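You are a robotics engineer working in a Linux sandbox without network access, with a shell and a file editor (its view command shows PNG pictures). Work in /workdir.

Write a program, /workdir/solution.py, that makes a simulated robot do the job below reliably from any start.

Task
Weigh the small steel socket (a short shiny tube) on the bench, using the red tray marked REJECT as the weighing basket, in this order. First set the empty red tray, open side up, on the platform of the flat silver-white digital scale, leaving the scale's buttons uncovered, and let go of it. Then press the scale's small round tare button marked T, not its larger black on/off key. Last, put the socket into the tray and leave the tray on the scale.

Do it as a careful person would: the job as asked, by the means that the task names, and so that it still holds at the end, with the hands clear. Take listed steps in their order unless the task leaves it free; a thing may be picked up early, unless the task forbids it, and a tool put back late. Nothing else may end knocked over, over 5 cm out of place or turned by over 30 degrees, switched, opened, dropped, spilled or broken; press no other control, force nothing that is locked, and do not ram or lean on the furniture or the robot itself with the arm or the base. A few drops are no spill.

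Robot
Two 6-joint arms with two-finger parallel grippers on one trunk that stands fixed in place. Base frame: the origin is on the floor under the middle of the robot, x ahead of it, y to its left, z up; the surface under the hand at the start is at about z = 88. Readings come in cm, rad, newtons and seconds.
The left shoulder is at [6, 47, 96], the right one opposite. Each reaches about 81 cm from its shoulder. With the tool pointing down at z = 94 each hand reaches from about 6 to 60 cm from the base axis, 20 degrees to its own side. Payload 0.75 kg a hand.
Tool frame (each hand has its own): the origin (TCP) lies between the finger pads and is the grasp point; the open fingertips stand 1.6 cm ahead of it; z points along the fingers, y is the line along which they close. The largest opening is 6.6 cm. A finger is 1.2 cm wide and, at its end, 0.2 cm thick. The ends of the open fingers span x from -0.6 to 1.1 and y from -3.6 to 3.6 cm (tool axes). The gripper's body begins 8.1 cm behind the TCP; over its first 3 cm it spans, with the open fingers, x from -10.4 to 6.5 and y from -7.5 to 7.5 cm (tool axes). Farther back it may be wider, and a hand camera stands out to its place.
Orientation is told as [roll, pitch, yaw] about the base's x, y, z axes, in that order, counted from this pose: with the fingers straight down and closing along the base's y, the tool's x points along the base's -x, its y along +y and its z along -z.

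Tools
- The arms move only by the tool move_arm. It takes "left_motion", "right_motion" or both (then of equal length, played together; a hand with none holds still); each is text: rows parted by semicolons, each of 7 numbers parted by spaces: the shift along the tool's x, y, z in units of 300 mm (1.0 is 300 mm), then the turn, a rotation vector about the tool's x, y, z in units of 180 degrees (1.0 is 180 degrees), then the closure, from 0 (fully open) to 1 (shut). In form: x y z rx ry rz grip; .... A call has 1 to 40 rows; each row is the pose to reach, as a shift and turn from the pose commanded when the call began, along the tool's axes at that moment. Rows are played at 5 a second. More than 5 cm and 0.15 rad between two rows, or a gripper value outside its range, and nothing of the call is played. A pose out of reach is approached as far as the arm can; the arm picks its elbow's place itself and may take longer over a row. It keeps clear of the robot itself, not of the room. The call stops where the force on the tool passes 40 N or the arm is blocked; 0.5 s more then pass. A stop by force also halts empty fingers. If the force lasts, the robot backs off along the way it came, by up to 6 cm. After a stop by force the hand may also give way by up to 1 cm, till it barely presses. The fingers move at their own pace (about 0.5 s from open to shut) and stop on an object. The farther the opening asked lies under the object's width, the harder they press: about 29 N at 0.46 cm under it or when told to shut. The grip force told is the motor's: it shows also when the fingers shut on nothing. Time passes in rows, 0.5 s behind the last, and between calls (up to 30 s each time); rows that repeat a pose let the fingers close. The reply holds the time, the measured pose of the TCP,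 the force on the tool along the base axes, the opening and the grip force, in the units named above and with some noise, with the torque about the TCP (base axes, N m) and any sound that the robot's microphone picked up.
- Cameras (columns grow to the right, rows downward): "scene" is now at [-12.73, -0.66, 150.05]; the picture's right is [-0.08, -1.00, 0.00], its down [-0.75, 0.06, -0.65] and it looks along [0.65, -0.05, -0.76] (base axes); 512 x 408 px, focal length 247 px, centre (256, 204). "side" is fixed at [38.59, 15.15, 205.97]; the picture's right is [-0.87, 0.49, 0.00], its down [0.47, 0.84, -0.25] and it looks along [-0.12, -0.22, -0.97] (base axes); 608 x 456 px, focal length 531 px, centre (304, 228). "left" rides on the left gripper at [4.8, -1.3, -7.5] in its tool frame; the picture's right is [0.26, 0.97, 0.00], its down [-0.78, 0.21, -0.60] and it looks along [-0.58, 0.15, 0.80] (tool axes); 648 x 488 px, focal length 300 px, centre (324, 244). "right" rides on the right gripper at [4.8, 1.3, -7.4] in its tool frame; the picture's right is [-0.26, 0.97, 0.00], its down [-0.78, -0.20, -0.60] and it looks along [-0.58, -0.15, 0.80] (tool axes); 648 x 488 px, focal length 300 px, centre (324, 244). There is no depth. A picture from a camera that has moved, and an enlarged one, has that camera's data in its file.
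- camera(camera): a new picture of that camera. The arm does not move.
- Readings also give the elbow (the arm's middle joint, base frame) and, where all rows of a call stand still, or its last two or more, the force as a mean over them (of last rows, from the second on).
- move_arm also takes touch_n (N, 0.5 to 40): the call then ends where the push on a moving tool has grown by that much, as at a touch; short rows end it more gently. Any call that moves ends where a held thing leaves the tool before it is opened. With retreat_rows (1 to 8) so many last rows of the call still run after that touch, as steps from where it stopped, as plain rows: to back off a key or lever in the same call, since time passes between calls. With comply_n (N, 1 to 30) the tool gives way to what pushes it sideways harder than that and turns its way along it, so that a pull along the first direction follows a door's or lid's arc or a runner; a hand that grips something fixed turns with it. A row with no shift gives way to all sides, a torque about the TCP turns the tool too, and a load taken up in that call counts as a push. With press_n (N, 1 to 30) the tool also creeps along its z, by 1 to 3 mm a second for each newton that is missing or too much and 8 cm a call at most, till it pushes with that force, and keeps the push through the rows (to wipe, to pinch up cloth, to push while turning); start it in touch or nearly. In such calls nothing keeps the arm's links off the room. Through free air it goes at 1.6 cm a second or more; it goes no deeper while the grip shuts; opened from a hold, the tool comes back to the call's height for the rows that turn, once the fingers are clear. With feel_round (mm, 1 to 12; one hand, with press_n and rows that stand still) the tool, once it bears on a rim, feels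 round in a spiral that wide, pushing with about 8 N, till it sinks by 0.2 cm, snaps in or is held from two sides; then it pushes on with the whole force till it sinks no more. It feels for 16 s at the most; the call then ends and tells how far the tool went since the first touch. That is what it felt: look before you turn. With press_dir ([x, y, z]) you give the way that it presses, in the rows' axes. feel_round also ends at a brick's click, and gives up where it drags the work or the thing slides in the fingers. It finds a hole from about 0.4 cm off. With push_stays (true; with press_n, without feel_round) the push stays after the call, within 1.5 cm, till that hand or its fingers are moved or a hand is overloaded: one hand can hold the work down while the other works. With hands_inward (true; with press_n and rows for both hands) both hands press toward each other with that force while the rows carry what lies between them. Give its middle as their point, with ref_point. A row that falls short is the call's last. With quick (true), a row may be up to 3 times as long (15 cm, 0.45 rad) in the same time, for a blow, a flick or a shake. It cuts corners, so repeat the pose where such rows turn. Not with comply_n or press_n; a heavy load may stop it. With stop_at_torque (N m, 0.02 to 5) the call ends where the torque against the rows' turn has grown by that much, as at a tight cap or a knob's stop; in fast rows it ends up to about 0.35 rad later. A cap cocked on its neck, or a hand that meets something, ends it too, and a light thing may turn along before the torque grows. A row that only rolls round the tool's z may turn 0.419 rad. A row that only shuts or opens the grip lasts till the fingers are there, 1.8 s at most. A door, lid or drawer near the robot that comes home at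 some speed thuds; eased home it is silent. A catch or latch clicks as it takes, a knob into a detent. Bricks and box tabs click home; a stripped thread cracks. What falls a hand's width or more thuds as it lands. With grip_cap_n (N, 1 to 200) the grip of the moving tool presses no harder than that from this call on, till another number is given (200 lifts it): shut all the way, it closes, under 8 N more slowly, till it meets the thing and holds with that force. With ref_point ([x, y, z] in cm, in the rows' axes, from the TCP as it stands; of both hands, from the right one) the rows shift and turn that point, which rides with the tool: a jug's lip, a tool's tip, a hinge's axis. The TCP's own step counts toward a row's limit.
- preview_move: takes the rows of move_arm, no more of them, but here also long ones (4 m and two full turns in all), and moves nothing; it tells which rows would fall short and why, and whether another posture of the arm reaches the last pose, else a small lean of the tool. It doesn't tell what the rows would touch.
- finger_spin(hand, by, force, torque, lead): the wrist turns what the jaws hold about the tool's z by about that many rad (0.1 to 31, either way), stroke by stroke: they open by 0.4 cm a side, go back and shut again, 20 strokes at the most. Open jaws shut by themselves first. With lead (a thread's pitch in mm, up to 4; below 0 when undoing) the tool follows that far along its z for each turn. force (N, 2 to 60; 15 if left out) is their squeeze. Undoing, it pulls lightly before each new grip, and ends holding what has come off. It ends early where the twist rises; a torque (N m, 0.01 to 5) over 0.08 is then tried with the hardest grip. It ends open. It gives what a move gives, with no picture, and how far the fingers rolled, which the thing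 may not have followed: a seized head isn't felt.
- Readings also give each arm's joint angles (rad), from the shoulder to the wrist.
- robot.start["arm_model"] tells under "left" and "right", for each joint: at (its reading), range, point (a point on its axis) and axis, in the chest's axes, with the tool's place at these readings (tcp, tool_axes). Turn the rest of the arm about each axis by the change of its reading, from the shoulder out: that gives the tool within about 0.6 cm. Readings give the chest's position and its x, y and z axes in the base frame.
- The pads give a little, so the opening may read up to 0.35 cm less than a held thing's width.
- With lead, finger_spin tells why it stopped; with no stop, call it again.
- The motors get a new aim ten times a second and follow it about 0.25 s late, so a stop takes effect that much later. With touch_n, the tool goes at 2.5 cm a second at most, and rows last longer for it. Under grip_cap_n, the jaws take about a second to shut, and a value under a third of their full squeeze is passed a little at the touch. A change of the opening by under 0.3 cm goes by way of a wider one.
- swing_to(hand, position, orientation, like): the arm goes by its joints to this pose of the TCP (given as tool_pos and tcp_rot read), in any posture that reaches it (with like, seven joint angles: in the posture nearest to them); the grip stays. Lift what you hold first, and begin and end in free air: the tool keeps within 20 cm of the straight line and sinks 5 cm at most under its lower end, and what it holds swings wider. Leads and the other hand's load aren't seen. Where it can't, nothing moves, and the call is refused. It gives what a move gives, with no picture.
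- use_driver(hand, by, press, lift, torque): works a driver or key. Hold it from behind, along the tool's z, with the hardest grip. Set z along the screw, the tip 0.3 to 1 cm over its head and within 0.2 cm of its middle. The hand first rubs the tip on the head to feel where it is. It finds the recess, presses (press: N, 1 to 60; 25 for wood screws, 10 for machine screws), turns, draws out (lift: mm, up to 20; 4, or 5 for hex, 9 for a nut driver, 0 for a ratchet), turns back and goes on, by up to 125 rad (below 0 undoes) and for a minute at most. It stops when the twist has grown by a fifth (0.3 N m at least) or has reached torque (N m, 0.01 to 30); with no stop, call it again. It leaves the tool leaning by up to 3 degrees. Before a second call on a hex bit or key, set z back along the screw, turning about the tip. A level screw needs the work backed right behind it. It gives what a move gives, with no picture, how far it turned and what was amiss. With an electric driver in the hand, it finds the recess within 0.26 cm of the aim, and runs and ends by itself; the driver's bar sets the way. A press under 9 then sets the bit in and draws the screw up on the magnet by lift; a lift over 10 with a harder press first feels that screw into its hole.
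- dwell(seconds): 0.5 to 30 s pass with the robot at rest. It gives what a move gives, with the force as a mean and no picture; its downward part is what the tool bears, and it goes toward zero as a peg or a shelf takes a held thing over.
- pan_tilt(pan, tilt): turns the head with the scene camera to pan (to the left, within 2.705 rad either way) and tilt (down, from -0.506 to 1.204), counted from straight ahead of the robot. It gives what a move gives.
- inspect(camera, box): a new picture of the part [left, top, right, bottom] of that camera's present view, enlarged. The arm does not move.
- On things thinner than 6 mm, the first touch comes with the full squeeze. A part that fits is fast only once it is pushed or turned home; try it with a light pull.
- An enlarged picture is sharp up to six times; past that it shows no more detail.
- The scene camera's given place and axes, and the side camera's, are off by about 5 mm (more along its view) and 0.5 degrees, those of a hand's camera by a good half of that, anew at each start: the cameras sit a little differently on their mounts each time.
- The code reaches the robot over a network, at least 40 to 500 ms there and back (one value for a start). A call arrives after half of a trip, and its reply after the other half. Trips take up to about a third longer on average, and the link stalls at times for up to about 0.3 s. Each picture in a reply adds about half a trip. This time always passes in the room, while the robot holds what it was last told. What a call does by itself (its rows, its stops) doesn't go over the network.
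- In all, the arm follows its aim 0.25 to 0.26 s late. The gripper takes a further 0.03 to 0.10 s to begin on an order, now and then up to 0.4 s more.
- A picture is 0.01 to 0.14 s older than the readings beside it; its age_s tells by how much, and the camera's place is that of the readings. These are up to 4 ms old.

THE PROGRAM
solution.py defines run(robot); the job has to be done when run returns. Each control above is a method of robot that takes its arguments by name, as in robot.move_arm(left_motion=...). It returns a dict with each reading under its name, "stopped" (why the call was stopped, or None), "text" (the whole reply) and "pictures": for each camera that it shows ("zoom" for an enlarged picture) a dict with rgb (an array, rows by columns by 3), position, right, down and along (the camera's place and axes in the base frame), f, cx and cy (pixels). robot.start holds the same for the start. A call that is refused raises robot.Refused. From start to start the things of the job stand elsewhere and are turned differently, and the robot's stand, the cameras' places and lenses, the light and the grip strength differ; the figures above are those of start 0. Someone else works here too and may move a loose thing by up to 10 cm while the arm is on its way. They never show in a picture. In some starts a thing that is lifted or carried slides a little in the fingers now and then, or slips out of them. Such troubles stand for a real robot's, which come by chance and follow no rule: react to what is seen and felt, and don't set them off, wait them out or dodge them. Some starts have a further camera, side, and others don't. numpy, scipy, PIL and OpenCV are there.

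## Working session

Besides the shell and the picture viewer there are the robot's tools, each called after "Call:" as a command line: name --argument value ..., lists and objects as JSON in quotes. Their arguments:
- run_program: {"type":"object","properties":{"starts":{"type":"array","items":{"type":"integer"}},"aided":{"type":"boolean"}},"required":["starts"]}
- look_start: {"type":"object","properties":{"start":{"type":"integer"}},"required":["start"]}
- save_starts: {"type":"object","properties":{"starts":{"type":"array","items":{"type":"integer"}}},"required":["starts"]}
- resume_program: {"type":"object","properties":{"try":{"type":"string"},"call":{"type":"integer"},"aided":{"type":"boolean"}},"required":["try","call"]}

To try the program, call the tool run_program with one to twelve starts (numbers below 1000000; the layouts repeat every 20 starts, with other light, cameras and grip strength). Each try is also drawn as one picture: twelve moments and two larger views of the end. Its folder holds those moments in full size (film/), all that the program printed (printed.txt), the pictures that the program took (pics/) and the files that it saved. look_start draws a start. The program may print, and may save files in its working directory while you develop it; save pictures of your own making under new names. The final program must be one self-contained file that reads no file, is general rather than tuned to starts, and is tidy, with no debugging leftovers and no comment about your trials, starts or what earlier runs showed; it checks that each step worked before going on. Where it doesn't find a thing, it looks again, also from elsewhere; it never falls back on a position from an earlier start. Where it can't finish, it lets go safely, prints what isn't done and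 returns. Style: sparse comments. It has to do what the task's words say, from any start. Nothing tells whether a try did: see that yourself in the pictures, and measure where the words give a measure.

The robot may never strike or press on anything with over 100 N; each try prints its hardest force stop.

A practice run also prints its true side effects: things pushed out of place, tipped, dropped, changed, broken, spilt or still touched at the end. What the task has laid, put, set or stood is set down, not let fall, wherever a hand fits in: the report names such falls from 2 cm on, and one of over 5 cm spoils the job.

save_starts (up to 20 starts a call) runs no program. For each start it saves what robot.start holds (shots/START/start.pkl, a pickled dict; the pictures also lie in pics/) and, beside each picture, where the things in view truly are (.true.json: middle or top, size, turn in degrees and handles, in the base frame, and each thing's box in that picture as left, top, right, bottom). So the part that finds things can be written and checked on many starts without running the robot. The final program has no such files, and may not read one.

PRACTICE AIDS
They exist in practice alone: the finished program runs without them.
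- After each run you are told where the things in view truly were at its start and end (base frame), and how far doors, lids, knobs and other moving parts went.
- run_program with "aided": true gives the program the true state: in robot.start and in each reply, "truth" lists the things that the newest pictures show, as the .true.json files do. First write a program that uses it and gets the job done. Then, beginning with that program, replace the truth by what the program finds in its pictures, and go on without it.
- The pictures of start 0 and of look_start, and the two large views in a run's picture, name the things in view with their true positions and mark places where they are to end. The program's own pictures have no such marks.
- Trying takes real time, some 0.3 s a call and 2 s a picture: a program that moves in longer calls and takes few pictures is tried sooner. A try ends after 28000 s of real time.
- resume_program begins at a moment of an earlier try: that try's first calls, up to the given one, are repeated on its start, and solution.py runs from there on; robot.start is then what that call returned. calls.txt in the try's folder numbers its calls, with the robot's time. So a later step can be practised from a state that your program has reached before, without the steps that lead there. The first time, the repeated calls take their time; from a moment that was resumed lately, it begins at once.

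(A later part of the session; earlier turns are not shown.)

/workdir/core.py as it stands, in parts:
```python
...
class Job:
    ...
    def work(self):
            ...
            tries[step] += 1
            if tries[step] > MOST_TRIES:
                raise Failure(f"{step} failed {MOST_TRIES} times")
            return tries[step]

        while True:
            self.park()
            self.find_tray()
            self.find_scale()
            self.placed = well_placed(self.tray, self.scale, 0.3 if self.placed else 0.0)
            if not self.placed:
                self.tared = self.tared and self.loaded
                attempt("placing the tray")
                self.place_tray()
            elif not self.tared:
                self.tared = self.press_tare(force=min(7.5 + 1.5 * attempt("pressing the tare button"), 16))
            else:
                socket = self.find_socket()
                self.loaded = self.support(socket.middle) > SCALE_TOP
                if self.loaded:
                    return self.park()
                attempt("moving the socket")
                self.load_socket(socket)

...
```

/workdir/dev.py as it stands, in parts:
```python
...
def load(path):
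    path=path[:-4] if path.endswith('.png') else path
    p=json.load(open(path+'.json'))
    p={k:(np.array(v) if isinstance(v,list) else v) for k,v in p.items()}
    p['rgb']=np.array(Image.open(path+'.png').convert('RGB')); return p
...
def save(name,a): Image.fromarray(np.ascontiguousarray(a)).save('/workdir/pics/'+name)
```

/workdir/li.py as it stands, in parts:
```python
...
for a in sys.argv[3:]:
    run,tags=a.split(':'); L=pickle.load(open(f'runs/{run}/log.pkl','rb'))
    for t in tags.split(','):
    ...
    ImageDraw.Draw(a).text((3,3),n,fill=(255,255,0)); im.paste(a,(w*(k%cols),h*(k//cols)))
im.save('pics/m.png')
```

Call:
run_program --starts '[0,3,5,7,12,14]'

```text
start 0: the program ran to its end; ended at 214 s after 194 calls; force stops 0; side effects: none; picture: runs/013_start0/film.png
truly, at the start (base frame, cm): parts tray middle [35.5, 21.1, 90.5], turned 3.0 degrees; parts scale pan top [34.5, -17.5, 89.8], turned -90.0 degrees; parts scale tare button middle [21.6, -25.3, 89.9], slid to -0.0 (shut 0.0, open 0.2); socket middle [42.2, -51.7, 89.4], turned -105.0 degrees; tester power switch middle [47.4, 39.2, 90.8], turned to 40.0 degrees (shut -40.0, open 40.0); parts scale middle [32.7, -17.5, 88.9], turned -90.0 degrees; scale power key middle [21.6, -9.7, 90.1], slid to -0.0 (shut 0.0, open 0.3); leak test button middle [52.2, 23.0, 94.4], slid to -0.0 (shut 0.0, open 0.3); tester reset button middle [52.2, 18.0, 94.4], slid to -0.0 (shut 0.0, open 0.3); calibration pallet middle [62.8, -32.5, 95.3], turned -90.0 degrees; leak tester lid middle [70.9, 27.0, 98.9], turned to -0.0 degrees (shut 0.0, open 100.0); lid latch middle [60.0, 13.8, 101.2], turned to 0.0 degrees (shut 0.0, open 95.0)
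truly, at the end (base frame, cm): parts tray middle [36.6, -14.6, 92.3], turned 0.0 degrees; parts scale pan top [34.5, -17.5, 89.8], turned -90.0 degrees; parts scale tare button middle [21.6, -25.3, 89.9], slid to -0.0 (shut 0.0, open 0.2); socket middle [34.5, -17.8, 91.6], turned -37.0 degrees; tester power switch middle [47.4, 39.2, 90.8], turned to 40.0 degrees (shut -40.0, open 40.0); cast housing middle [62.8, -65.0, 94.7], turned -90.0 degrees; parts scale middle [32.7, -17.5, 88.9], turned -90.0 degrees; leak test button middle [52.2, 23.0, 94.4], slid to -0.0 (shut 0.0, open 0.3)
truly, parts that move: parts scale tare button slides from 0 (shut) to 2 (open) mm: -0 at the start, -0 to 1.8 on the way, -0 at the end; tester power switch turns from -40 (shut) to 40 (open) degrees: 40 at the start, 40 to 40 on the way, 40 at the end; scale power key slides from 0 (shut) to 3 (open) mm: -0 at the start, -0 to -0 on the way, -0 at the end; leak test button slides from 0 (shut) to 3 (open) mm: -0 at the start, -0 to -0 on the way, -0 at the end; tester reset button slides from 0 (shut) to 3 (open) mm: -0 at the start, -0 to -0 on the way, -0 at the end; leak tester lid turns from 0 (shut) to 100 (open) degrees: -0 at the start, -0 to -0 on the way, -0 at the end; lid latch turns from 0 (shut) to 95 (open) degrees: 0 at the start, 0 to 0 on the way, 0 at the end; probe plunger slides from 0 (shut) to 60 (open) mm: -0 at the start, -0 to -0 on the way, -0 at the end
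Done: the tray is on the scale, the scale was tared and the socket is in the tray.

start 3: the program ran to its end; ended at 161 s after 142 calls; force stops 0; side effects: none; picture: runs/013_start3/film.png
truly, at the start (base frame, cm): parts tray middle [39.2, 15.1, 90.5], turned 174.0 degrees; parts scale pan top [39.5, -12.5, 89.8], turned -90.0 degrees; parts scale tare button middle [26.6, -20.3, 89.9], slid to -0.0 (shut 0.0, open 0.2); socket middle [41.8, -39.8, 89.4], turned 131.0 degrees; scale power key middle [26.6, -4.7, 90.1], slid to -0.0 (shut 0.0, open 0.3); parts scale middle [37.7, -12.5, 88.9], turned -90.0 degrees; tester reset button middle [57.2, 23.0, 94.4], slid to -0.0 (shut 0.0, open 0.3); lid latch middle [65.0, 18.8, 101.2], turned to 0.0 degrees (shut 0.0, open 95.0); leak test button middle [57.2, 28.0, 94.4], slid to -0.0 (shut 0.0, open 0.3); calibration pallet middle [67.8, -27.5, 95.3], turned -90.0 degrees
truly, at the end (base frame, cm): parts tray middle [41.5, -9.5, 92.3], turned -180.0 degrees; parts scale pan top [39.5, -12.5, 89.8], turned -90.0 degrees; parts scale tare button middle [26.6, -20.3, 89.9], slid to -0.0 (shut 0.0, open 0.2); socket middle [39.4, -12.0, 91.6], turned 175.0 degrees; tester power switch middle [52.4, 44.2, 90.8], turned to 40.0 degrees (shut -40.0, open 40.0); leak test button middle [57.2, 28.0, 94.4], slid to -0.0 (shut 0.0, open 0.3)
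truly, parts that move: parts scale tare button slides from 0 (shut) to 2 (open) mm: -0 at the start, -0 to 2 on the way, -0 at the end; scale power key slides from 0 (shut) to 3 (open) mm: -0 at the start, -0 to -0 on the way, -0 at the end; tester reset button slides from 0 (shut) to 3 (open) mm: -0 at the start, -0 to -0 on the way, -0 at the end; lid latch turns from 0 (shut) to 95 (open) degrees: 0 at the start, 0 to 0 on the way, 0 at the end; leak test button slides from 0 (shut) to 3 (open) mm: -0 at the start, -0 to -0 on the way, -0 at the end; tester power switch turns from -40 (shut) to 40 (open) degrees: 40 at the start, 40 to 40 on the way, 40 at the end; leak tester lid turns from 0 (shut) to 100 (open) degrees: -0 at the start, -0 to -0 on the way, -0 at the end; probe plunger slides from 0 (shut) to 60 (open) mm: -0 at the start, -0 to -0 on the way, -0 at the end
Done: the tray is on the scale, the scale was tared and the socket is in the tray.

start 5: the program ran to its end; ended at 127 s after 125 calls; force stops 0; side effects: none; picture: runs/013_start5/film.png
truly, at the start (base frame, cm): parts tray middle [37.3, 16.5, 90.5], turned 86.0 degrees; parts scale pan top [39.5, -12.5, 89.8], turned -90.0 degrees; parts scale tare button middle [26.6, -20.3, 89.9], slid to -0.0 (shut 0.0, open 0.2); socket middle [43.1, -37.2, 89.4], turned 28.0 degrees; tester power switch middle [52.4, 44.2, 90.8], turned to 40.0 degrees (shut -40.0, open 40.0); parts scale middle [37.7, -12.5, 88.9], turned -90.0 degrees; scale power key middle [26.6, -4.7, 90.1], slid to -0.0 (shut 0.0, open 0.3); leak test button middle [57.2, 28.0, 94.4], slid to -0.0 (shut 0.0, open 0.3); tester reset button middle [57.2, 23.0, 94.4], slid to -0.0 (shut 0.0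, open 0.3); lid latch middle [65.0, 18.8, 101.2], turned to 0.0 degrees (shut 0.0, open 95.0); leak tester lid middle [75.9, 32.0, 98.9], turned to -0.0 degrees (shut 0.0, open 100.0)
truly, at the end (base frame, cm): parts tray middle [41.3, -9.5, 92.3], turned 90.0 degrees; parts scale pan top [39.5, -12.5, 89.8], turned -90.0 degrees; parts scale tare button middle [26.6, -20.3, 89.9], slid to -0.0 (shut 0.0, open 0.2); socket middle [39.3, -11.8, 91.6], turned 58.0 degrees; tester power switch middle [52.4, 44.2, 90.8], turned to 40.0 degrees (shut -40.0, open 40.0)
truly, parts that move: parts scale tare button slides from 0 (shut) to 2 (open) mm: -0 at the start, -0 to 2 on the way, -0 at the end; tester power switch turns from -40 (shut) to 40 (open) degrees: 40 at the start, 40 to 40 on the way, 40 at the end; scale power key slides from 0 (shut) to 3 (open) mm: -0 at the start, -0 to -0 on the way, -0 at the end; leak test button slides from 0 (shut) to 3 (open) mm: -0 at the start, -0 to -0 on the way, -0 at the end; tester reset button slides from 0 (shut) to 3 (open) mm: -0 at the start, -0 to -0 on the way, -0 at the end; lid latch turns from 0 (shut) to 95 (open) degrees: 0 at the start, 0 to 0 on the way, 0 at the end; leak tester lid turns from 0 (shut) to 100 (open) degrees: -0 at the start, -0 to -0 on the way, -0 at the end; probe plunger slides from 0 (shut) to 60 (open) mm: -0 at the start, -0 to -0 on the way, -0 at the end
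Done: the tray is on the scale, the scale was tared and the socket is in the tray.

start 7: the program ran to its end; ended at 431 s after 364 calls; force stops 0; side effects: none; picture: runs/013_start7/film.png
truly, at the start (base frame, cm): parts tray middle [33.6, 23.0, 90.5], turned 13.0 degrees; parts scale pan top [34.5, -12.5, 89.8], turned -90.0 degrees; parts scale tare button middle [21.6, -20.3, 89.9], slid to -0.0 (shut 0.0, open 0.2); socket middle [47.8, -41.5, 89.4], turned 124.0 degrees; parts scale middle [32.7, -12.5, 88.9], turned -90.0 degrees; scale power key middle [21.6, -4.7, 90.1], slid to -0.0 (shut 0.0, open 0.3); tester reset button middle [52.2, 23.0, 94.4], slid to -0.0 (shut 0.0, open 0.3); lid latch middle [60.0, 18.8, 101.2], turned to 0.0 degrees (shut 0.0, open 95.0); leak test button middle [52.2, 28.0, 94.4], slid to -0.0 (shut 0.0, open 0.3); calibration pallet middle [62.8, -27.5, 95.3], turned -90.0 degrees
truly, at the end (base frame, cm): parts tray middle [36.3, -9.9, 92.3], turned -1.0 degrees; parts scale pan top [34.5, -12.5, 89.8], turned -90.0 degrees; parts scale tare button middle [21.6, -20.3, 89.9], slid to -0.0 (shut 0.0, open 0.2); socket middle [33.3, -26.0, 88.8], turned -100.0 degrees; tester power switch middle [47.4, 44.2, 90.8], turned to 40.0 degrees (shut -40.0, open 40.0); leak test button middle [52.2, 28.0, 94.4], slid to -0.0 (shut 0.0, open 0.3); cast housing middle [62.8, -60.0, 94.7], turned -90.0 degrees; tester reset button middle [52.2, 23.0, 94.4], slid to -0.0 (shut 0.0, open 0.3)
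truly, parts that move: parts scale tare button slides from 0 (shut) to 2 (open) mm: -0 at the start, -0 to 2 on the way, -0 at the end; scale power key slides from 0 (shut) to 3 (open) mm: -0 at the start, -0 to -0 on the way, -0 at the end; tester reset button slides from 0 (shut) to 3 (open) mm: -0 at the start, -0 to -0 on the way, -0 at the end; lid latch turns from 0 (shut) to 95 (open) degrees: 0 at the start, 0 to 0 on the way, 0 at the end; leak test button slides from 0 (shut) to 3 (open) mm: -0 at the start, -0 to -0 on the way, -0 at the end; tester power switch turns from -40 (shut) to 40 (open) degrees: 40 at the start, 40 to 40 on the way, 40 at the end; leak tester lid turns from 0 (shut) to 100 (open) degrees: -0 at the start, -0 to -0 on the way, -0 at the end; probe plunger slides from 0 (shut) to 60 (open) mm: -0 at the start, -0 to -0 on the way, -0 at the end
Stopped: moving the socket failed 8 times. Not done: put the socket into the tray.

start 12: the program ran to its end; ended at 149 s after 137 calls; force stops 0; side effects: none; picture: runs/013_start12/film.png
truly, at the start (base frame, cm): parts tray middle [33.8, 20.2, 90.5], turned 109.0 degrees; parts scale pan top [34.5, -12.5, 89.8], turned -90.0 degrees; parts scale tare button middle [21.6, -20.3, 89.9], slid to -0.0 (shut 0.0, open 0.2); socket middle [32.4, -44.6, 89.4], turned -118.0 degrees; parts scale middle [32.7, -12.5, 88.9], turned -90.0 degrees; scale power key middle [21.6, -4.7, 90.1], slid to -0.0 (shut 0.0, open 0.3); tester reset button middle [52.2, 23.0, 94.4], slid to -0.0 (shut 0.0, open 0.3); lid latch middle [60.0, 18.8, 101.2], turned to 0.0 degrees (shut 0.0, open 95.0); leak test button middle [52.2, 28.0, 94.4], slid to -0.0 (shut 0.0, open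 0.3); calibration pallet middle [62.8, -27.5, 95.3], turned -90.0 degrees
truly, at the end (base frame, cm): parts tray middle [36.4, -9.9, 92.3], turned 90.0 degrees; parts scale pan top [34.5, -12.5, 89.8], turned -90.0 degrees; parts scale tare button middle [21.6, -20.3, 89.9], slid to -0.0 (shut 0.0, open 0.2); socket middle [34.3, -13.3, 91.6], turned -74.0 degrees; tester power switch middle [47.4, 44.2, 90.8], turned to 40.0 degrees (shut -40.0, open 40.0); cast housing middle [62.8, -60.0, 94.7], turned -90.0 degrees; leak test button middle [52.2, 28.0, 94.4], slid to -0.0 (shut 0.0, open 0.3); setting block middle [53.0, -78.5, 89.0], turned -94.0 degrees; tester reset button middle [52.2, 23.0, 94.4], slid to -0.0 (shut 0.0, open 0.3)
truly, parts that move: parts scale tare button slides from 0 (shut) to 2 (open) mm: -0 at the start, -0 to 2 on the way, -0 at the end; scale power key slides from 0 (shut) to 3 (open) mm: -0 at the start, -0 to -0 on the way, -0 at the end; tester reset button slides from 0 (shut) to 3 (open) mm: -0 at the start, -0 to -0 on the way, -0 at the end; lid latch turns from 0 (shut) to 95 (open) degrees: 0 at the start, 0 to 0 on the way, 0 at the end; leak test button slides from 0 (shut) to 3 (open) mm: -0 at the start, -0 to -0 on the way, -0 at the end; tester power switch turns from -40 (shut) to 40 (open) degrees: 40 at the start, 40 to 40 on the way, 40 at the end; leak tester lid turns from 0 (shut) to 100 (open) degrees: -0 at the start, -0 to -0 on the way, -0 at the end; probe plunger slides from 0 (shut) to 60 (open) mm: -0 at the start, -0 to -0 on the way, -0 at the end
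Done: the tray is on the scale, the scale was tared and the socket is in the tray.

start 14: the program ran to its end; ended at 97 s after 93 calls; force stops 0; side effects: none; picture: runs/013_start14/film.png
truly, at the start (base frame, cm): parts tray middle [36.8, 22.8, 90.5], turned 2.0 degrees; parts scale pan top [39.5, -12.5, 89.8], turned -90.0 degrees; parts scale tare button middle [26.6, -20.3, 89.9], slid to -0.0 (shut 0.0, open 0.2); socket middle [45.7, -35.2, 89.4], turned -134.0 degrees; scale power key middle [26.6, -4.7, 90.1], slid to -0.0 (shut 0.0, open 0.3); parts scale middle [37.7, -12.5, 88.9], turned -90.0 degrees; tester reset button middle [57.2, 23.0, 94.4], slid to -0.0 (shut 0.0, open 0.3); leak test button middle [57.2, 28.0, 94.4], slid to -0.0 (shut 0.0, open 0.3); lid latch middle [65.0, 18.8, 101.2], turned to 0.0 degrees (shut 0.0, open 95.0)
truly, at the end (base frame, cm): parts tray middle [41.2, -9.8, 92.3], turned 0.0 degrees; parts scale pan top [39.5, -12.5, 89.8], turned -90.0 degrees; parts scale tare button middle [26.6, -20.3, 89.9], slid to -0.0 (shut 0.0, open 0.2); socket middle [40.4, -18.7, 91.6], turned -115.0 degrees; tester power switch middle [52.4, 44.2, 90.8], turned to 40.0 degrees (shut -40.0, open 40.0)
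truly, parts that move: parts scale tare button slides from 0 (shut) to 2 (open) mm: -0 at the start, -0 to 2 on the way, -0 at the end; scale power key slides from 0 (shut) to 3 (open) mm: -0 at the start, -0 to -0 on the way, -0 at the end; tester reset button slides from 0 (shut) to 3 (open) mm: -0 at the start, -0 to -0 on the way, -0 at the end; leak test button slides from 0 (shut) to 3 (open) mm: -0 at the start, -0 to -0 on the way, -0 at the end; lid latch turns from 0 (shut) to 95 (open) degrees: 0 at the start, 0 to 0 on the way, 0 at the end; tester power switch turns from -40 (shut) to 40 (open) degrees: 40 at the start, 40 to 40 on the way, 40 at the end; leak tester lid turns from 0 (shut) to 100 (open) degrees: -0 at the start, -0 to -0 on the way, -0 at the end; probe plunger slides from 0 (shut) to 60 (open) mm: -0 at the start, -0 to -0 on the way, -0 at the end
Done: the tray is on the scale, the scale was tared and the socket is in the tray.
```

```bash
cd /workdir; grep -H FORCED runs/013*/out.txt; python3 brief.py 013 | sed 's/ | in:l[0-9.]* False [0-9.]*//g; s/Poff \[[^]]*\] free [0-9.]* yaw [-0-9.]* tilt [0-9.]*/P/g' | cut -c1-1100; echo; grep -v "in tray" runs/013_start7/out.txt | sed -n '/FORCED/,$p' | head -42 | cut -c1-170
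```

```text
runs/013_start0/out.txt:168s #90 FORCED DROP at row 2 22
runs/013_start12/out.txt:104s #58 FORCED DROP at row 3 23
runs/013_start14/out.txt:86s #49 FORCED DROP at row 11 15
runs/013_start3/out.txt:96s #50 FORCED DROP at row 1 18
runs/013_start5/out.txt:84s #50 FORCED DROP at row 3 17
runs/013_start7/out.txt:119s #59 FORCED DROP at row 9 17
013_start0 Fmax 35| P | !#16 STOP  row 18 (left hand): the held thing left the tool; the commanded pose is now the | P | gaps [ 0.71 -0.03 0.71 -0.04] | P | gaps [1.51 1.03 1.67 1.18] | gaps [1.35 0.76 1.76 1.17] | gaps [0.17 0.02 0.24 0.09] | P | T | on:u0.72 88.00 True 0.07 | u0.78 | h20 | !#74 NO SIGHT ( | P | on:u0.69 88.00 True 0.22 | u0.64 | h-50 | u0.54 | u0.67 | u0.65 | !#90 STOP  row 0: forced None | P | on:u0.63 88.00 True 0.10 | u0.68 | h-20 | u0.72 | u0.66 | u0.55 | down -0.12 | P | in:u0.85 True 0.00
013_start3 Fmax 26| P | gaps [ 0.78 0.02 0.73 -0.03] | gaps [0.23 0.11 0.16 0.05] | P | T | on:u0.55 88.00 True 0.04 | u0.73 | h20 | u0.78 | u0.75 | u0.66 | !#50 STOP  row 0: forced None | P | on:u0.54 88.00 True 0.04 | u0.75 | h20 | !#61 NO SIGHT () | P | on:u0.56 88.00 True 0.03 | u0.77 | h20 | u0.77 | u0.77 | u0.66 | down -0.02 | P | in:u0.77 True 0.00
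013_start5 Fmax 28| P | gaps [ 0.82 -0.2 0.88 -0.14] | gaps [ 0.11 -0.07 0.14 -0.04] | P | T | on:u0.59 88.00 True 0.05 | u0.62 | h20 | u0.75 | u0.68 | u0.56 | !#50 STOP  row 0: forced None | P | on:u0.58 88.00 True 0.04 | u0.57 | h20 | u0.75 | u0.72 | u0.57 | down -0.11 | P | in:u0.80 True 0.00
013_start7 Fmax 21| P | gaps [ 0.3 -0.06 0.27 -0.1 ] | P | T | on:u0.61 88.00 True 0.07 | u0.81 | h-20 | !#44 NO SIGHT () | P | on:u0.64 88.00 True 0.04 | u0.86 | h20 | u0.80 | u0.82 | u0.61 | !#59 STOP  row 0: forced None | P | on:u0.58 89.80 True 0.49 | on:l0.66 88.00 False 0.43 | on:l0.47 88.00 False 0.49 | on:l0.47 89.80 False 0.59 | on:l0.43 89.80 False 0.39 | on:l0.65 88.00 False 0.65 | on:l0.60 88.00 False 0.55 | on:l0.58 88.00 False 0.54 | on:l0.62 88.00 True 0.27 | l0.67 | h91 | l0.65 | l0.65 | l0.64 | !#89 NO SIGHT ( | P | on:u0.58 89.80 True 0.49 | on:l0.64 88.00 True 0.21 | l0.51 | h91 | l0.53 | l0.71 | l0.47 | l0.61 | l0.66 | l0.68 | P | on:u0.58 89.80 True 0.49 | on:l0.63 88.00 True 0.19 | l0.44 | h91 | l0.61 | l0.65 | l0.51 | l0.59 | l0.61 | l0.47 | P | on:u0.58 89.80 True 0.49 | on:u0.42 89.80 True 0.49 | on:l0.64 88.00 True 0.20 | l0.48 | h45 | l0.51 | l0.52 | l0.49 | l0.43 | !#189 NO SIGHT ( | P | on:u0.58 89.80 True 0.49 | on:l0.63 88.00 True 0.26 | l0.45 | h46 | !#213 NO SIGHT ( | P | on:u0.58 89.80 True 0.49 | on:l0.62 88.00 True 0.26 | l0.51 | h91 | l0.54 | l0.6
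013_start12 Fmax 22| P | gaps [ 0.54 -0.1 0.5 -0.14] | P | T | on:u0.55 88.00 True 0.02 | u0.83 | h20 | !#43 NO SIGHT () | P | on:u0.58 88.00 True 0.04 | u0.84 | h20 | u0.77 | u0.77 | u0.72 | !#58 STOP  row 0: forced None | P | on:u0.57 88.00 True 0.03 | u0.85 | h20 | u0.77 | u0.75 | u0.71 | down -0.00 | P | in:u0.73 True 0.00
013_start14 Fmax 24| P | gaps [ 0.07 -0.1 0.08 -0.09] | P | T | on:u0.55 88.00 True 0.04 | u0.74 | h20 | u0.74 | u0.72 | u0.66 | !#49 STOP  row 0: forced None | P | in:u0.76 True 0.00

119s #59 FORCED DROP at row 9 17
122s #59 right to [ 33.53 -13.36  99.05] lag [ 2.05 -8.14 -0.49] F (-8.90 -8.00 -3.30) open 0.00 stopped in row 0: forced None
124s #59 right to [ 35.58 -21.5  104.  ] lag [ 0.19  0.19 -1.14] F (0.50 -0.50 -7.30) open 0.00 None None
127s #59 right to [ 26. -54. 113.] lag [ 0.27  0.21 -0.45] F (-2.20 1.80 -8.30) open 0.00 None None
128s #61 tray ([ 35.74 -10.65  94.89] [-0.2  0.2 -0.9]) [30 30 30 30]
128s #63 scale [ 32.09 -13.27  89.8 ] -0.31 15.68 [1.82 2.36]
128s #63 placed? off [-0.27 -0.16  0.09] free 1.65 yaw -0.61 tilt 0.26
128s #65 on bench? <u [ 20.45 -20.75  90.8 ] y25 z1.011 s0.58> 89.80 True 0.49
128s #78 on bench? <l [ 32.75 -27.1   88.92] y-2 z0.957 s0.66> 88.00 False 0.43
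128s #78 on bench? <l [ 33.76 -27.11  88.92] y-1 z0.973 s0.47> 88.00 False 0.49
128s #78 on bench? <l [ 41.27 -24.35  88.92] y-0 z1.057 s0.47> 89.80 False 0.59
128s #78 on bench? <l [ 22.28 -22.09  88.92] y138 z0.961 s0.43> 89.80 False 0.39
128s #78 on bench? <l [ 57.63 -19.48  88.92] y-0 z0.947 s0.65> 88.00 False 0.65
128s #78 on bench? <l [ 58.95 -19.52  88.92] y-0 z0.905 s0.60> 88.00 False 0.55
128s #78 on bench? <l [ 61.19 -19.55  88.92] y-1 z0.917 s0.58> 88.00 False 0.54
128s #78 on bench? <l [ 19.67 -46.54  88.92] y90 z0.934 s0.62> 88.00 True 0.27
154s #79 right to [ 19.67 -46.42 105.  ] lag [ 0.12 -0.18 -0.13] F (7.00 -4.00 6.10) open 4.56 None None
155s #79 right to [ 19.67 -46.42  98.81] lag [-0.04 -0.1   0.13] F (0.90 -0.40 5.70) open 4.56 None None
155s #81 sight <l [ 18.79 -46.68  88.92] y92 z0.913 s0.67> <l [ 18.83 -46.38  88.05] y92 z1.000 s0.67>
155s #81 heading 91.93
160s #81 right to [ 18.86 -46.15  93.31] lag [-0.07 -0.05  0.15] F (-3.30 1.70 8.60) open 4.56 None None
160s #83 sight <l [ 17.59 -48.77  88.05] y92 z1.139 s0.65> <l [ 17.58 -48.93  88.62] y92 z1.000 s0.65>
163s #83 right to [ 17.65 -48.75  91.86] lag [0.28 0.85 0.52] F (-3.80 2.50 7.90) open 4.56 None None
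163s #85 sight <l [ 16.8  -50.57  88.62] y92 z0.861 s0.65> <l [ 16.81 -50.4   88.08] y92 z1.000 s0.65>
165s #85 right to [ 16.53 -51.07  88.45] lag [1.36 3.16 3.88] F (-3.40 2.90 5.70) open 4.56 None None
165s #87 sight <l [ 16.75 -49.31  88.08] y92 z0.891 s0.64> <l [ 16.77 -49.07  87.52] y92 z1.000 s0.64>
165s #87 miss [1.76 1.16 3.65]
168s #87 right to [ 16.12 -49.58  90.65] lag [1.09 3.17 3.32] F (4.70 -2.70 -8.90) open 4.56 None None
168s #89 NO SIGHT (<l [ 16.64 -47.94  87.52] y92 z0.929 s0.37> <l [ 16.79 -50.01  87.52] y90 z0.840 s0.35>)
172s #89 right to [ 16.12 -49.58 104.  ] lag [1.25 2.96 3.39] F (-3.40 3.30 -9.30) open 4.56 None None
177s #89 right to [ 26. -54. 113.] lag [1.29 3.1  3.51] F (-8.30 0.70 -9.50) open 4.56 None None
177s #91 tray ([ 35.74 -10.65  94.89] [-0.2  0.2 -0.9]) [30 30 30 30]
177s #93 scale [ 32.09 -13.27  89.8 ] -0.31 15.68 [1.82 2.36]
177s #93 placed? off [-0.27 -0.16  0.09] free 1.65 yaw -0.62 tilt 0.26
177s #97 on bench? <u [ 20.45 -20.75  90.8 ] y25 z1.012 s0.58> 89.80 True 0.49
177s #108 on bench? <l [ 19.65 -50.1   88.92] y90 z0.911 s0.64> 88.00 True 0.21
198s #109 right to [ 19.65 -49.97 105.  ] lag [1.64 2.96 3.58] F (9.20 -2.70 7.60) open 4.56 None None
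200s #109 right to [ 19.65 -49.97  98.81] lag [1.49 3.05 3.72] F (8.80 -4.50 5.60) open 4.56 None None
200s #111 sight <l [ 20.2  -44.6   88.92] y92 z1.007 s0.51> <l [ 20.19 -44.66  89.07] y92 z1.000 s0.51>
200s #111 heading 91.69
206s #111 right to [ 19.39 -45.33  93.65] lag [1.36 2.87 3.79] F (3.10 -2.10 6.40) open 4.56 None None
206s #113 sight <l [ 20.   -43.23  89.07] y91 z0.956 s0.53> <l [ 20.04 -43.    88.38] y91 z1.000 s0.53>
```

```bash
cd /workdir && sed -n '17,100p' runs/013_start0/out.txt | grep -v "in tray" | cut -c1-175 | head -76; python3 - <<'E'
import pickle,numpy as np,cv2
from PIL import Image
L=pickle.load(open('runs/013_start7/log.pkl','rb'))
idx=[i for i,e in enumerate(L) if e[0].startswith('scene') and e[1]['rgb'].shape[:2]==(408,512)]
print(idx[:16], [L[i][1]['rgb'].shape for i in (64,65,66)])
a,b=[L[i][1]['rgb'].astype(np.float32) for i in (32,60)]
d=np.abs(cv2.GaussianBlur(a-b,(0,0),0.8)).max(-1)
row=np.hstack([a[90:290,150:450],b[90:290,150:450],np.repeat(np.clip(d*8,0,255)[90:290,150:450,None],3,-1)]).astype(np.uint8)
Image.fromarray(row).resize((1800,400),Image.NEAREST).save('pics/m.png')
E
```

```text
18s #12 left to [34.98 32.59 91.31] lag [0.14 0.02 0.48] F (-0.60 -0.50 7.80) open 6.59 None None
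18s #13 tray ([35.85 21.5  92.99] [ 0.  -0.   3.3]) [30 16 30 30]
20s #13 left to [34.98 32.59 91.31] lag [ 0.16 -0.03  0.3 ] F (-2.70 1.30 1.70) open 0.40 None None
20s #14 tray ([35.82 21.08 93.02] [-0.   0.   3.1]) [30 14 30 30]
23s #14 left to [33.99 32.41 95.68] lag [-0.22  0.34 -1.06] F (3.50 -2.70 -13.60) open 0.38 None None
23s #15 tray ([34.37 21.11 95.17] [3.4 0.7 3.3]) [30 12 30 30]
25s #15 left to [33.99 32.42 97.14] lag [-0.28  0.23 -1.02] F (2.30 -3.10 -12.20) open 0.38 None None
25s #16 tray ([34.16 21.04 97.34] [-0.1  0.3  3. ]) [30 11 30 30]
29s #16 left to [35.71 14.03 96.62] lag [-0.1   2.21 -0.48] F (6.50 -11.90 0.90) open 0.00 stopped in row 18 (left hand): the held thing left the tool; the commanded pose is n
29s #17 tray ([35.83  8.97 93.04] [0.1 0.  2.7]) [21 17 30 30]
31s #17 left to [ 35.61  16.24 104.  ] lag [-0.03  0.11 -0.53] F (0.90 -2.80 -8.90) open 0.00 None None
35s #17 left to [ 26.  54. 113.] lag [-0.32  0.29 -0.04] F (-6.90 -4.10 -9.70) open 0.00 None None
36s #19 tray ([35.83  8.98 93.05] [0.1 0.1 2.7]) [30 30 30 30]
36s #21 scale [ 33.2  -17.36  89.8 ] 0.43 15.71 [1.82 2.3 ]
36s #21 placed? off [-1.08 23.51 -1.75] free 5.84 yaw 2.28 tilt 0.09
40s #21 left to [ 35.26  21.26 105.  ] lag [-0.27  0.42 -0.53] F (-7.50 9.60 -2.90) open 6.57 None None
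41s #21 left to [ 35.26  21.26 100.26] lag [-0.08  0.1   0.03] F (0.30 -0.40 6.40) open 6.57 None None
41s #22 tray ([35.83  8.97 93.06] [0.1 0.1 2.7]) [25 24 30 30]
41s #23 wall True [-1.28  0.01] 1.00
43s #23 left to [35.4  19.87 96.73] lag [-0.09  0.23 -0.12] F (0.10 0.10 6.50) open 6.57 None None
43s #24 tray ([35.83  8.97 93.05] [0.1 0.  2.7]) [25 17 30 30]
43s #25 wall True [ 0.24 -0.01] 1.00
46s #25 left to [35.38 20.   91.88] lag [-0.03  0.06 -0.14] F (-0.90 -1.70 5.70) open 6.57 None None
46s #26 tray ([35.83  8.98 93.04] [0.  0.  2.7]) [30 14 30 30]
48s #26 left to [35.38 20.   91.88] lag [-0.07  0.14 -0.22] F (-4.50 5.90 2.90) open 0.42 None None
48s #27 tray ([35.82  8.53 93.07] [0.1 0.1 2.6]) [30 13 30 30]
51s #27 left to [34.39 19.86 96.18] lag [-0.23  0.37 -2.12] F (5.50 -5.90 -8.90) open 0.38 None None
51s #28 tray ([34.55  8.44 94.53] [4.1 0.5 2.5]) [30 11 30 30]
53s #28 left to [34.37 19.95 98.12] lag [-0.23  0.17 -1.99] F (5.00 -10.10 -6.60) open 0.38 None None
53s #29 tray ([34.56  8.44 97.29] [0.  0.2 2.4]) [30 10 30 30]
56s #29 left to [35.56 14.17 97.63] lag [-0.14  0.36 -0.83] F (-6.20 12.60 -4.50) open 0.38 None None
56s #30 tray ([35.44  2.89 98.22] [-1.7 -1.3  0.3]) [30 10 30 30]
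61s #30 left to [37.18 -3.23 96.55] lag [-0.04  0.39 -1.29] F (-9.60 23.70 -6.40) open 0.38 None None
61s #31 tray ([ 37.35 -14.62  96.28] [ 0.1 -0.5  1.2]) [25  5 30 30]
63s #32 left to [37.08 -3.16 95.95] lag [-0.09  0.22 -1.11] F (1.60 -5.00 3.60) open 0.38 None None
63s #33 tray ([ 37.03 -14.71  95.8 ] [ 0.4 -0.1  0.4]) [25  5 30 30]
66s #33 left to [37.15 -2.99 94.62] lag [-0.23 -0.07 -0.96] F (4.70 -14.00 9.70) open 0.36 None None
66s #34 tray ([ 36.71 -14.7   95.14] [-1.7  0.  -0.4]) [26  5 30 30]
66s #34 gaps [ 0.71 -0.03  0.71 -0.04]
68s #34 left to [37.15 -2.99 94.62] lag [-0.26 -0.01 -1.25] F (-0.60 1.40 0.10) open 6.59 None None
70s #34 left to [ 37.15  -2.99 104.  ] lag [-0.11 -0.04 -0.75] F (-11.80 24.90 -9.30) open 6.59 None None
74s #34 left to [ 26.  54. 113.] lag [-0.14 -0.21 -0.32] F (-6.50 -4.00 -9.70) open 6.59 None None
74s #36 tray ([ 36.71 -14.83  94.9 ] [-0.3  0.1 -0.5]) [30 30 30 30]
74s #38 scale [ 33.22 -17.37  89.8 ] 0.37 15.70 [1.83 2.36]
74s #38 placed? off [-0.4  -0.29  0.1 ] free 1.50 yaw -0.82 tilt 0.30
80s #38 left to [ 36.82  -2.5  105.  ] lag [ 0.08  0.17 -0.79] F (-10.20 24.10 -9.30) open 6.59 None None
81s #38 left to [ 36.82  -2.5  102.04] lag [ 0.22 -0.15 -3.13] F (14.30 -32.00 5.30) open 6.59 None None
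81s #39 tray ([ 36.7  -14.82  94.92] [-0.3  0.  -0.4]) [17 21 30 30]
81s #40 wall True [-1.07 -0.01] 1.00
83s #40 left to [36.57 -3.43 99.35] lag [ 0.09  0.02 -1.91] F (7.70 -19.20 4.90) open 6.59 None None
83s #41 tray ([ 36.72 -14.82  94.89] [-0.4  0.  -0.5]) [20 18 30 30]
83s #42 wall True [ 0.1 -0. ] 1.00
86s #42 left to [36.7  -3.53 94.35] lag [-0.07  0.02 -1.51] F (4.90 -12.60 4.40) open 6.59 None None
86s #43 tray ([ 36.79 -14.87  94.81] [-0.3 -0.  -0.4]) [23  8 30 30]
88s #43 left to [36.7  -3.53 94.35] lag [-0.07  0.12 -1.84] F (2.70 -9.30 1.20) open 0.42 None None
88s #44 tray ([ 36.78 -14.98  94.82] [-0.3 -0.  -0.5]) [24  4 30 30]
91s #44 left to [35.7  -3.6  96.97] lag [ 0.1   0.25 -3.51] F (13.10 -27.40 -0.70) open 0.36 None None
91s #45 tray ([ 35.95 -15.08  95.28] [ 1.9 -0.  -0.6]) [25  4 30 30]
93s #45 left to [35.7  -3.55 98.61] lag [-0.2   0.16 -4.13] F (6.00 -16.40 -6.60) open 0.38 None None
93s #46 tray ([ 35.6  -15.27  95.85] [ 3.8  0.2 -0.7]) [26  4 30 30]
96s #47 left to [36.98 -2.67 97.67] lag [-0.37  0.13 -3.88] F (11.60 -26.90 -3.00) open 0.40 None None
96s #48 tray ([ 36.78 -14.31  95.92] [ 0.1  0.1 -0.5]) [28  4 30 30]
99s #48 left to [37.11 -2.9  96.28] lag [-0.32  0.15 -2.52] F (3.80 -8.80 -1.10) open 0.40 None None
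99s #49 tray ([ 37.1  -14.47  96.15] [-1.1 -0.4  0.2]) [28  4 30 30]
99s #49 gaps [1.51 1.03 1.67 1.18]
101s #49 left to [37.11 -2.9  94.91] lag [-0.15  0.21 -1.31] F (-0.50 2.00 0.60) open 0.40 None None
101s #50 tray ([ 37.32 -14.42  96.06] [-1.3 -1.   0.5]) [28  4 30 30]
101s #50 gaps [1.35 0.76 1.76 1.17]
104s #50 left to [37.09 -2.88 93.68] lag [-0.23  0.26 -1.03] F (-9.40 20.40 -3.90) open 0.40 None None
104s #51 tray ([ 37.2  -14.39  94.93] [-0.3 -0.2  0.5]) [27  4 30 30]
104s #51 gaps [0.17 0.02 0.24 0.09]
106s #51 left to [37.09 -2.88 93.68] lag [-0.2   0.16 -0.72] F (-2.60 4.00 3.40) open 6.59 None None
108s #51 left to [ 37.09  -2.88 104.  ] lag [-0.09 -0.02 -0.81] F (-10.60 24.90 -8.80) open 6.59 None None
113s #51 left to [ 26.  54. 113.] lag [-0.03 -0.11 -0.32] F (-7.80 -3.00 -8.90) open 6.59 None None
113s #53 tray ([ 37.2  -14.39  94.9 ] [-0.3  0.1  0.4]) [30 30 30 30]
113s #55 scale [ 33.23 -17.38  89.8 ] 0.30 15.70 [1.82 2.37]
[0, 3, 4, 5, 6, 7, 8, 9, 11, 13, 14, 15, 16, 17, 18, 19] [(408, 512, 3), (408, 512, 3), (408, 512, 3)]
```

View /workdir/pics/m.png

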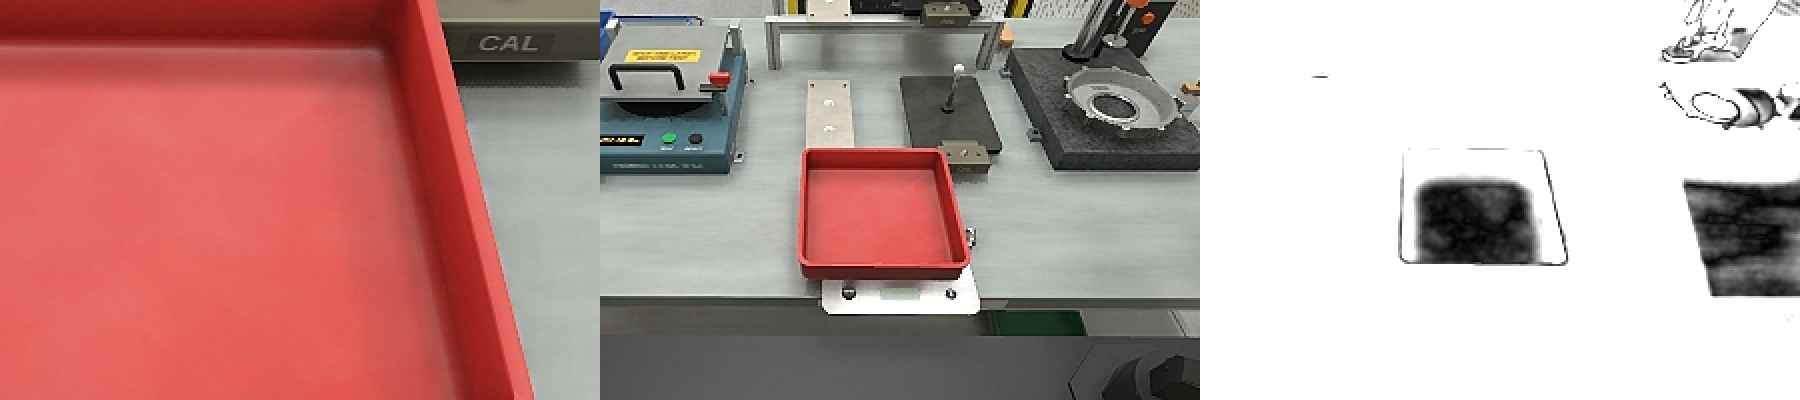

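```bash
cd /workdir && cat > t12.py <<'E'
import pickle,numpy as np,cv2,sys
from PIL import Image
rows=[]
for run in sys.argv[1:]:
    L=pickle.load(open(f'runs/{run}/log.pkl','rb'))
    idx=[i for i,e in enumerate(L) if e[0].startswith('scene') and e[1]['f']<330 and 'find_scale' in e[0]]
    fs=[i for i,e in enumerate(L) if 'find_socket' in e[0]]
    idx=[i for i in idx if i>fs[0]-3]
    print(run,idx)
    a,b=[np.log(L[i][1]['rgb'].astype(np.float32).mean(-1)+10) for i in idx[:2]]
    d=a-b; d-=np.median(d[100:300,150:400])
    e=np.sqrt(cv2.GaussianBlur(d**2,(0,0),1.5))
    print(np.percentile(e[120:260,130:450],[50,90,99,99.9,100]).round(3))
    B=L[idx[1]][1]['rgb']
    rows.append(np.hstack([B[120:280,130:480],np.repeat(np.clip(e*1000,0,255)[120:280,130:480,None],3,-1)]).astype(np.uint8))
im=np.vstack(rows); Image.fromarray(im).resize((im.shape[1]*2,im.shape[0]*2),Image.NEAREST).save('pics/m.png')
E
python3 t12.py 013_start7 009_start26 013_start14 013_start12
```

```text
013_start7 [33, 47, 62, 92, 126, 160, 192, 216, 250]
[0.009 0.02  0.073 0.71  1.435]
009_start26 [34, 54, 88, 123]
[0.023 0.045 0.095 0.462 0.872]
013_start14 [34, 52]
[0.007 0.016 0.069 0.42  0.575]
013_start12 [34, 46, 61, 77]
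[0.008 0.019 0.083 0.474 0.824]
```

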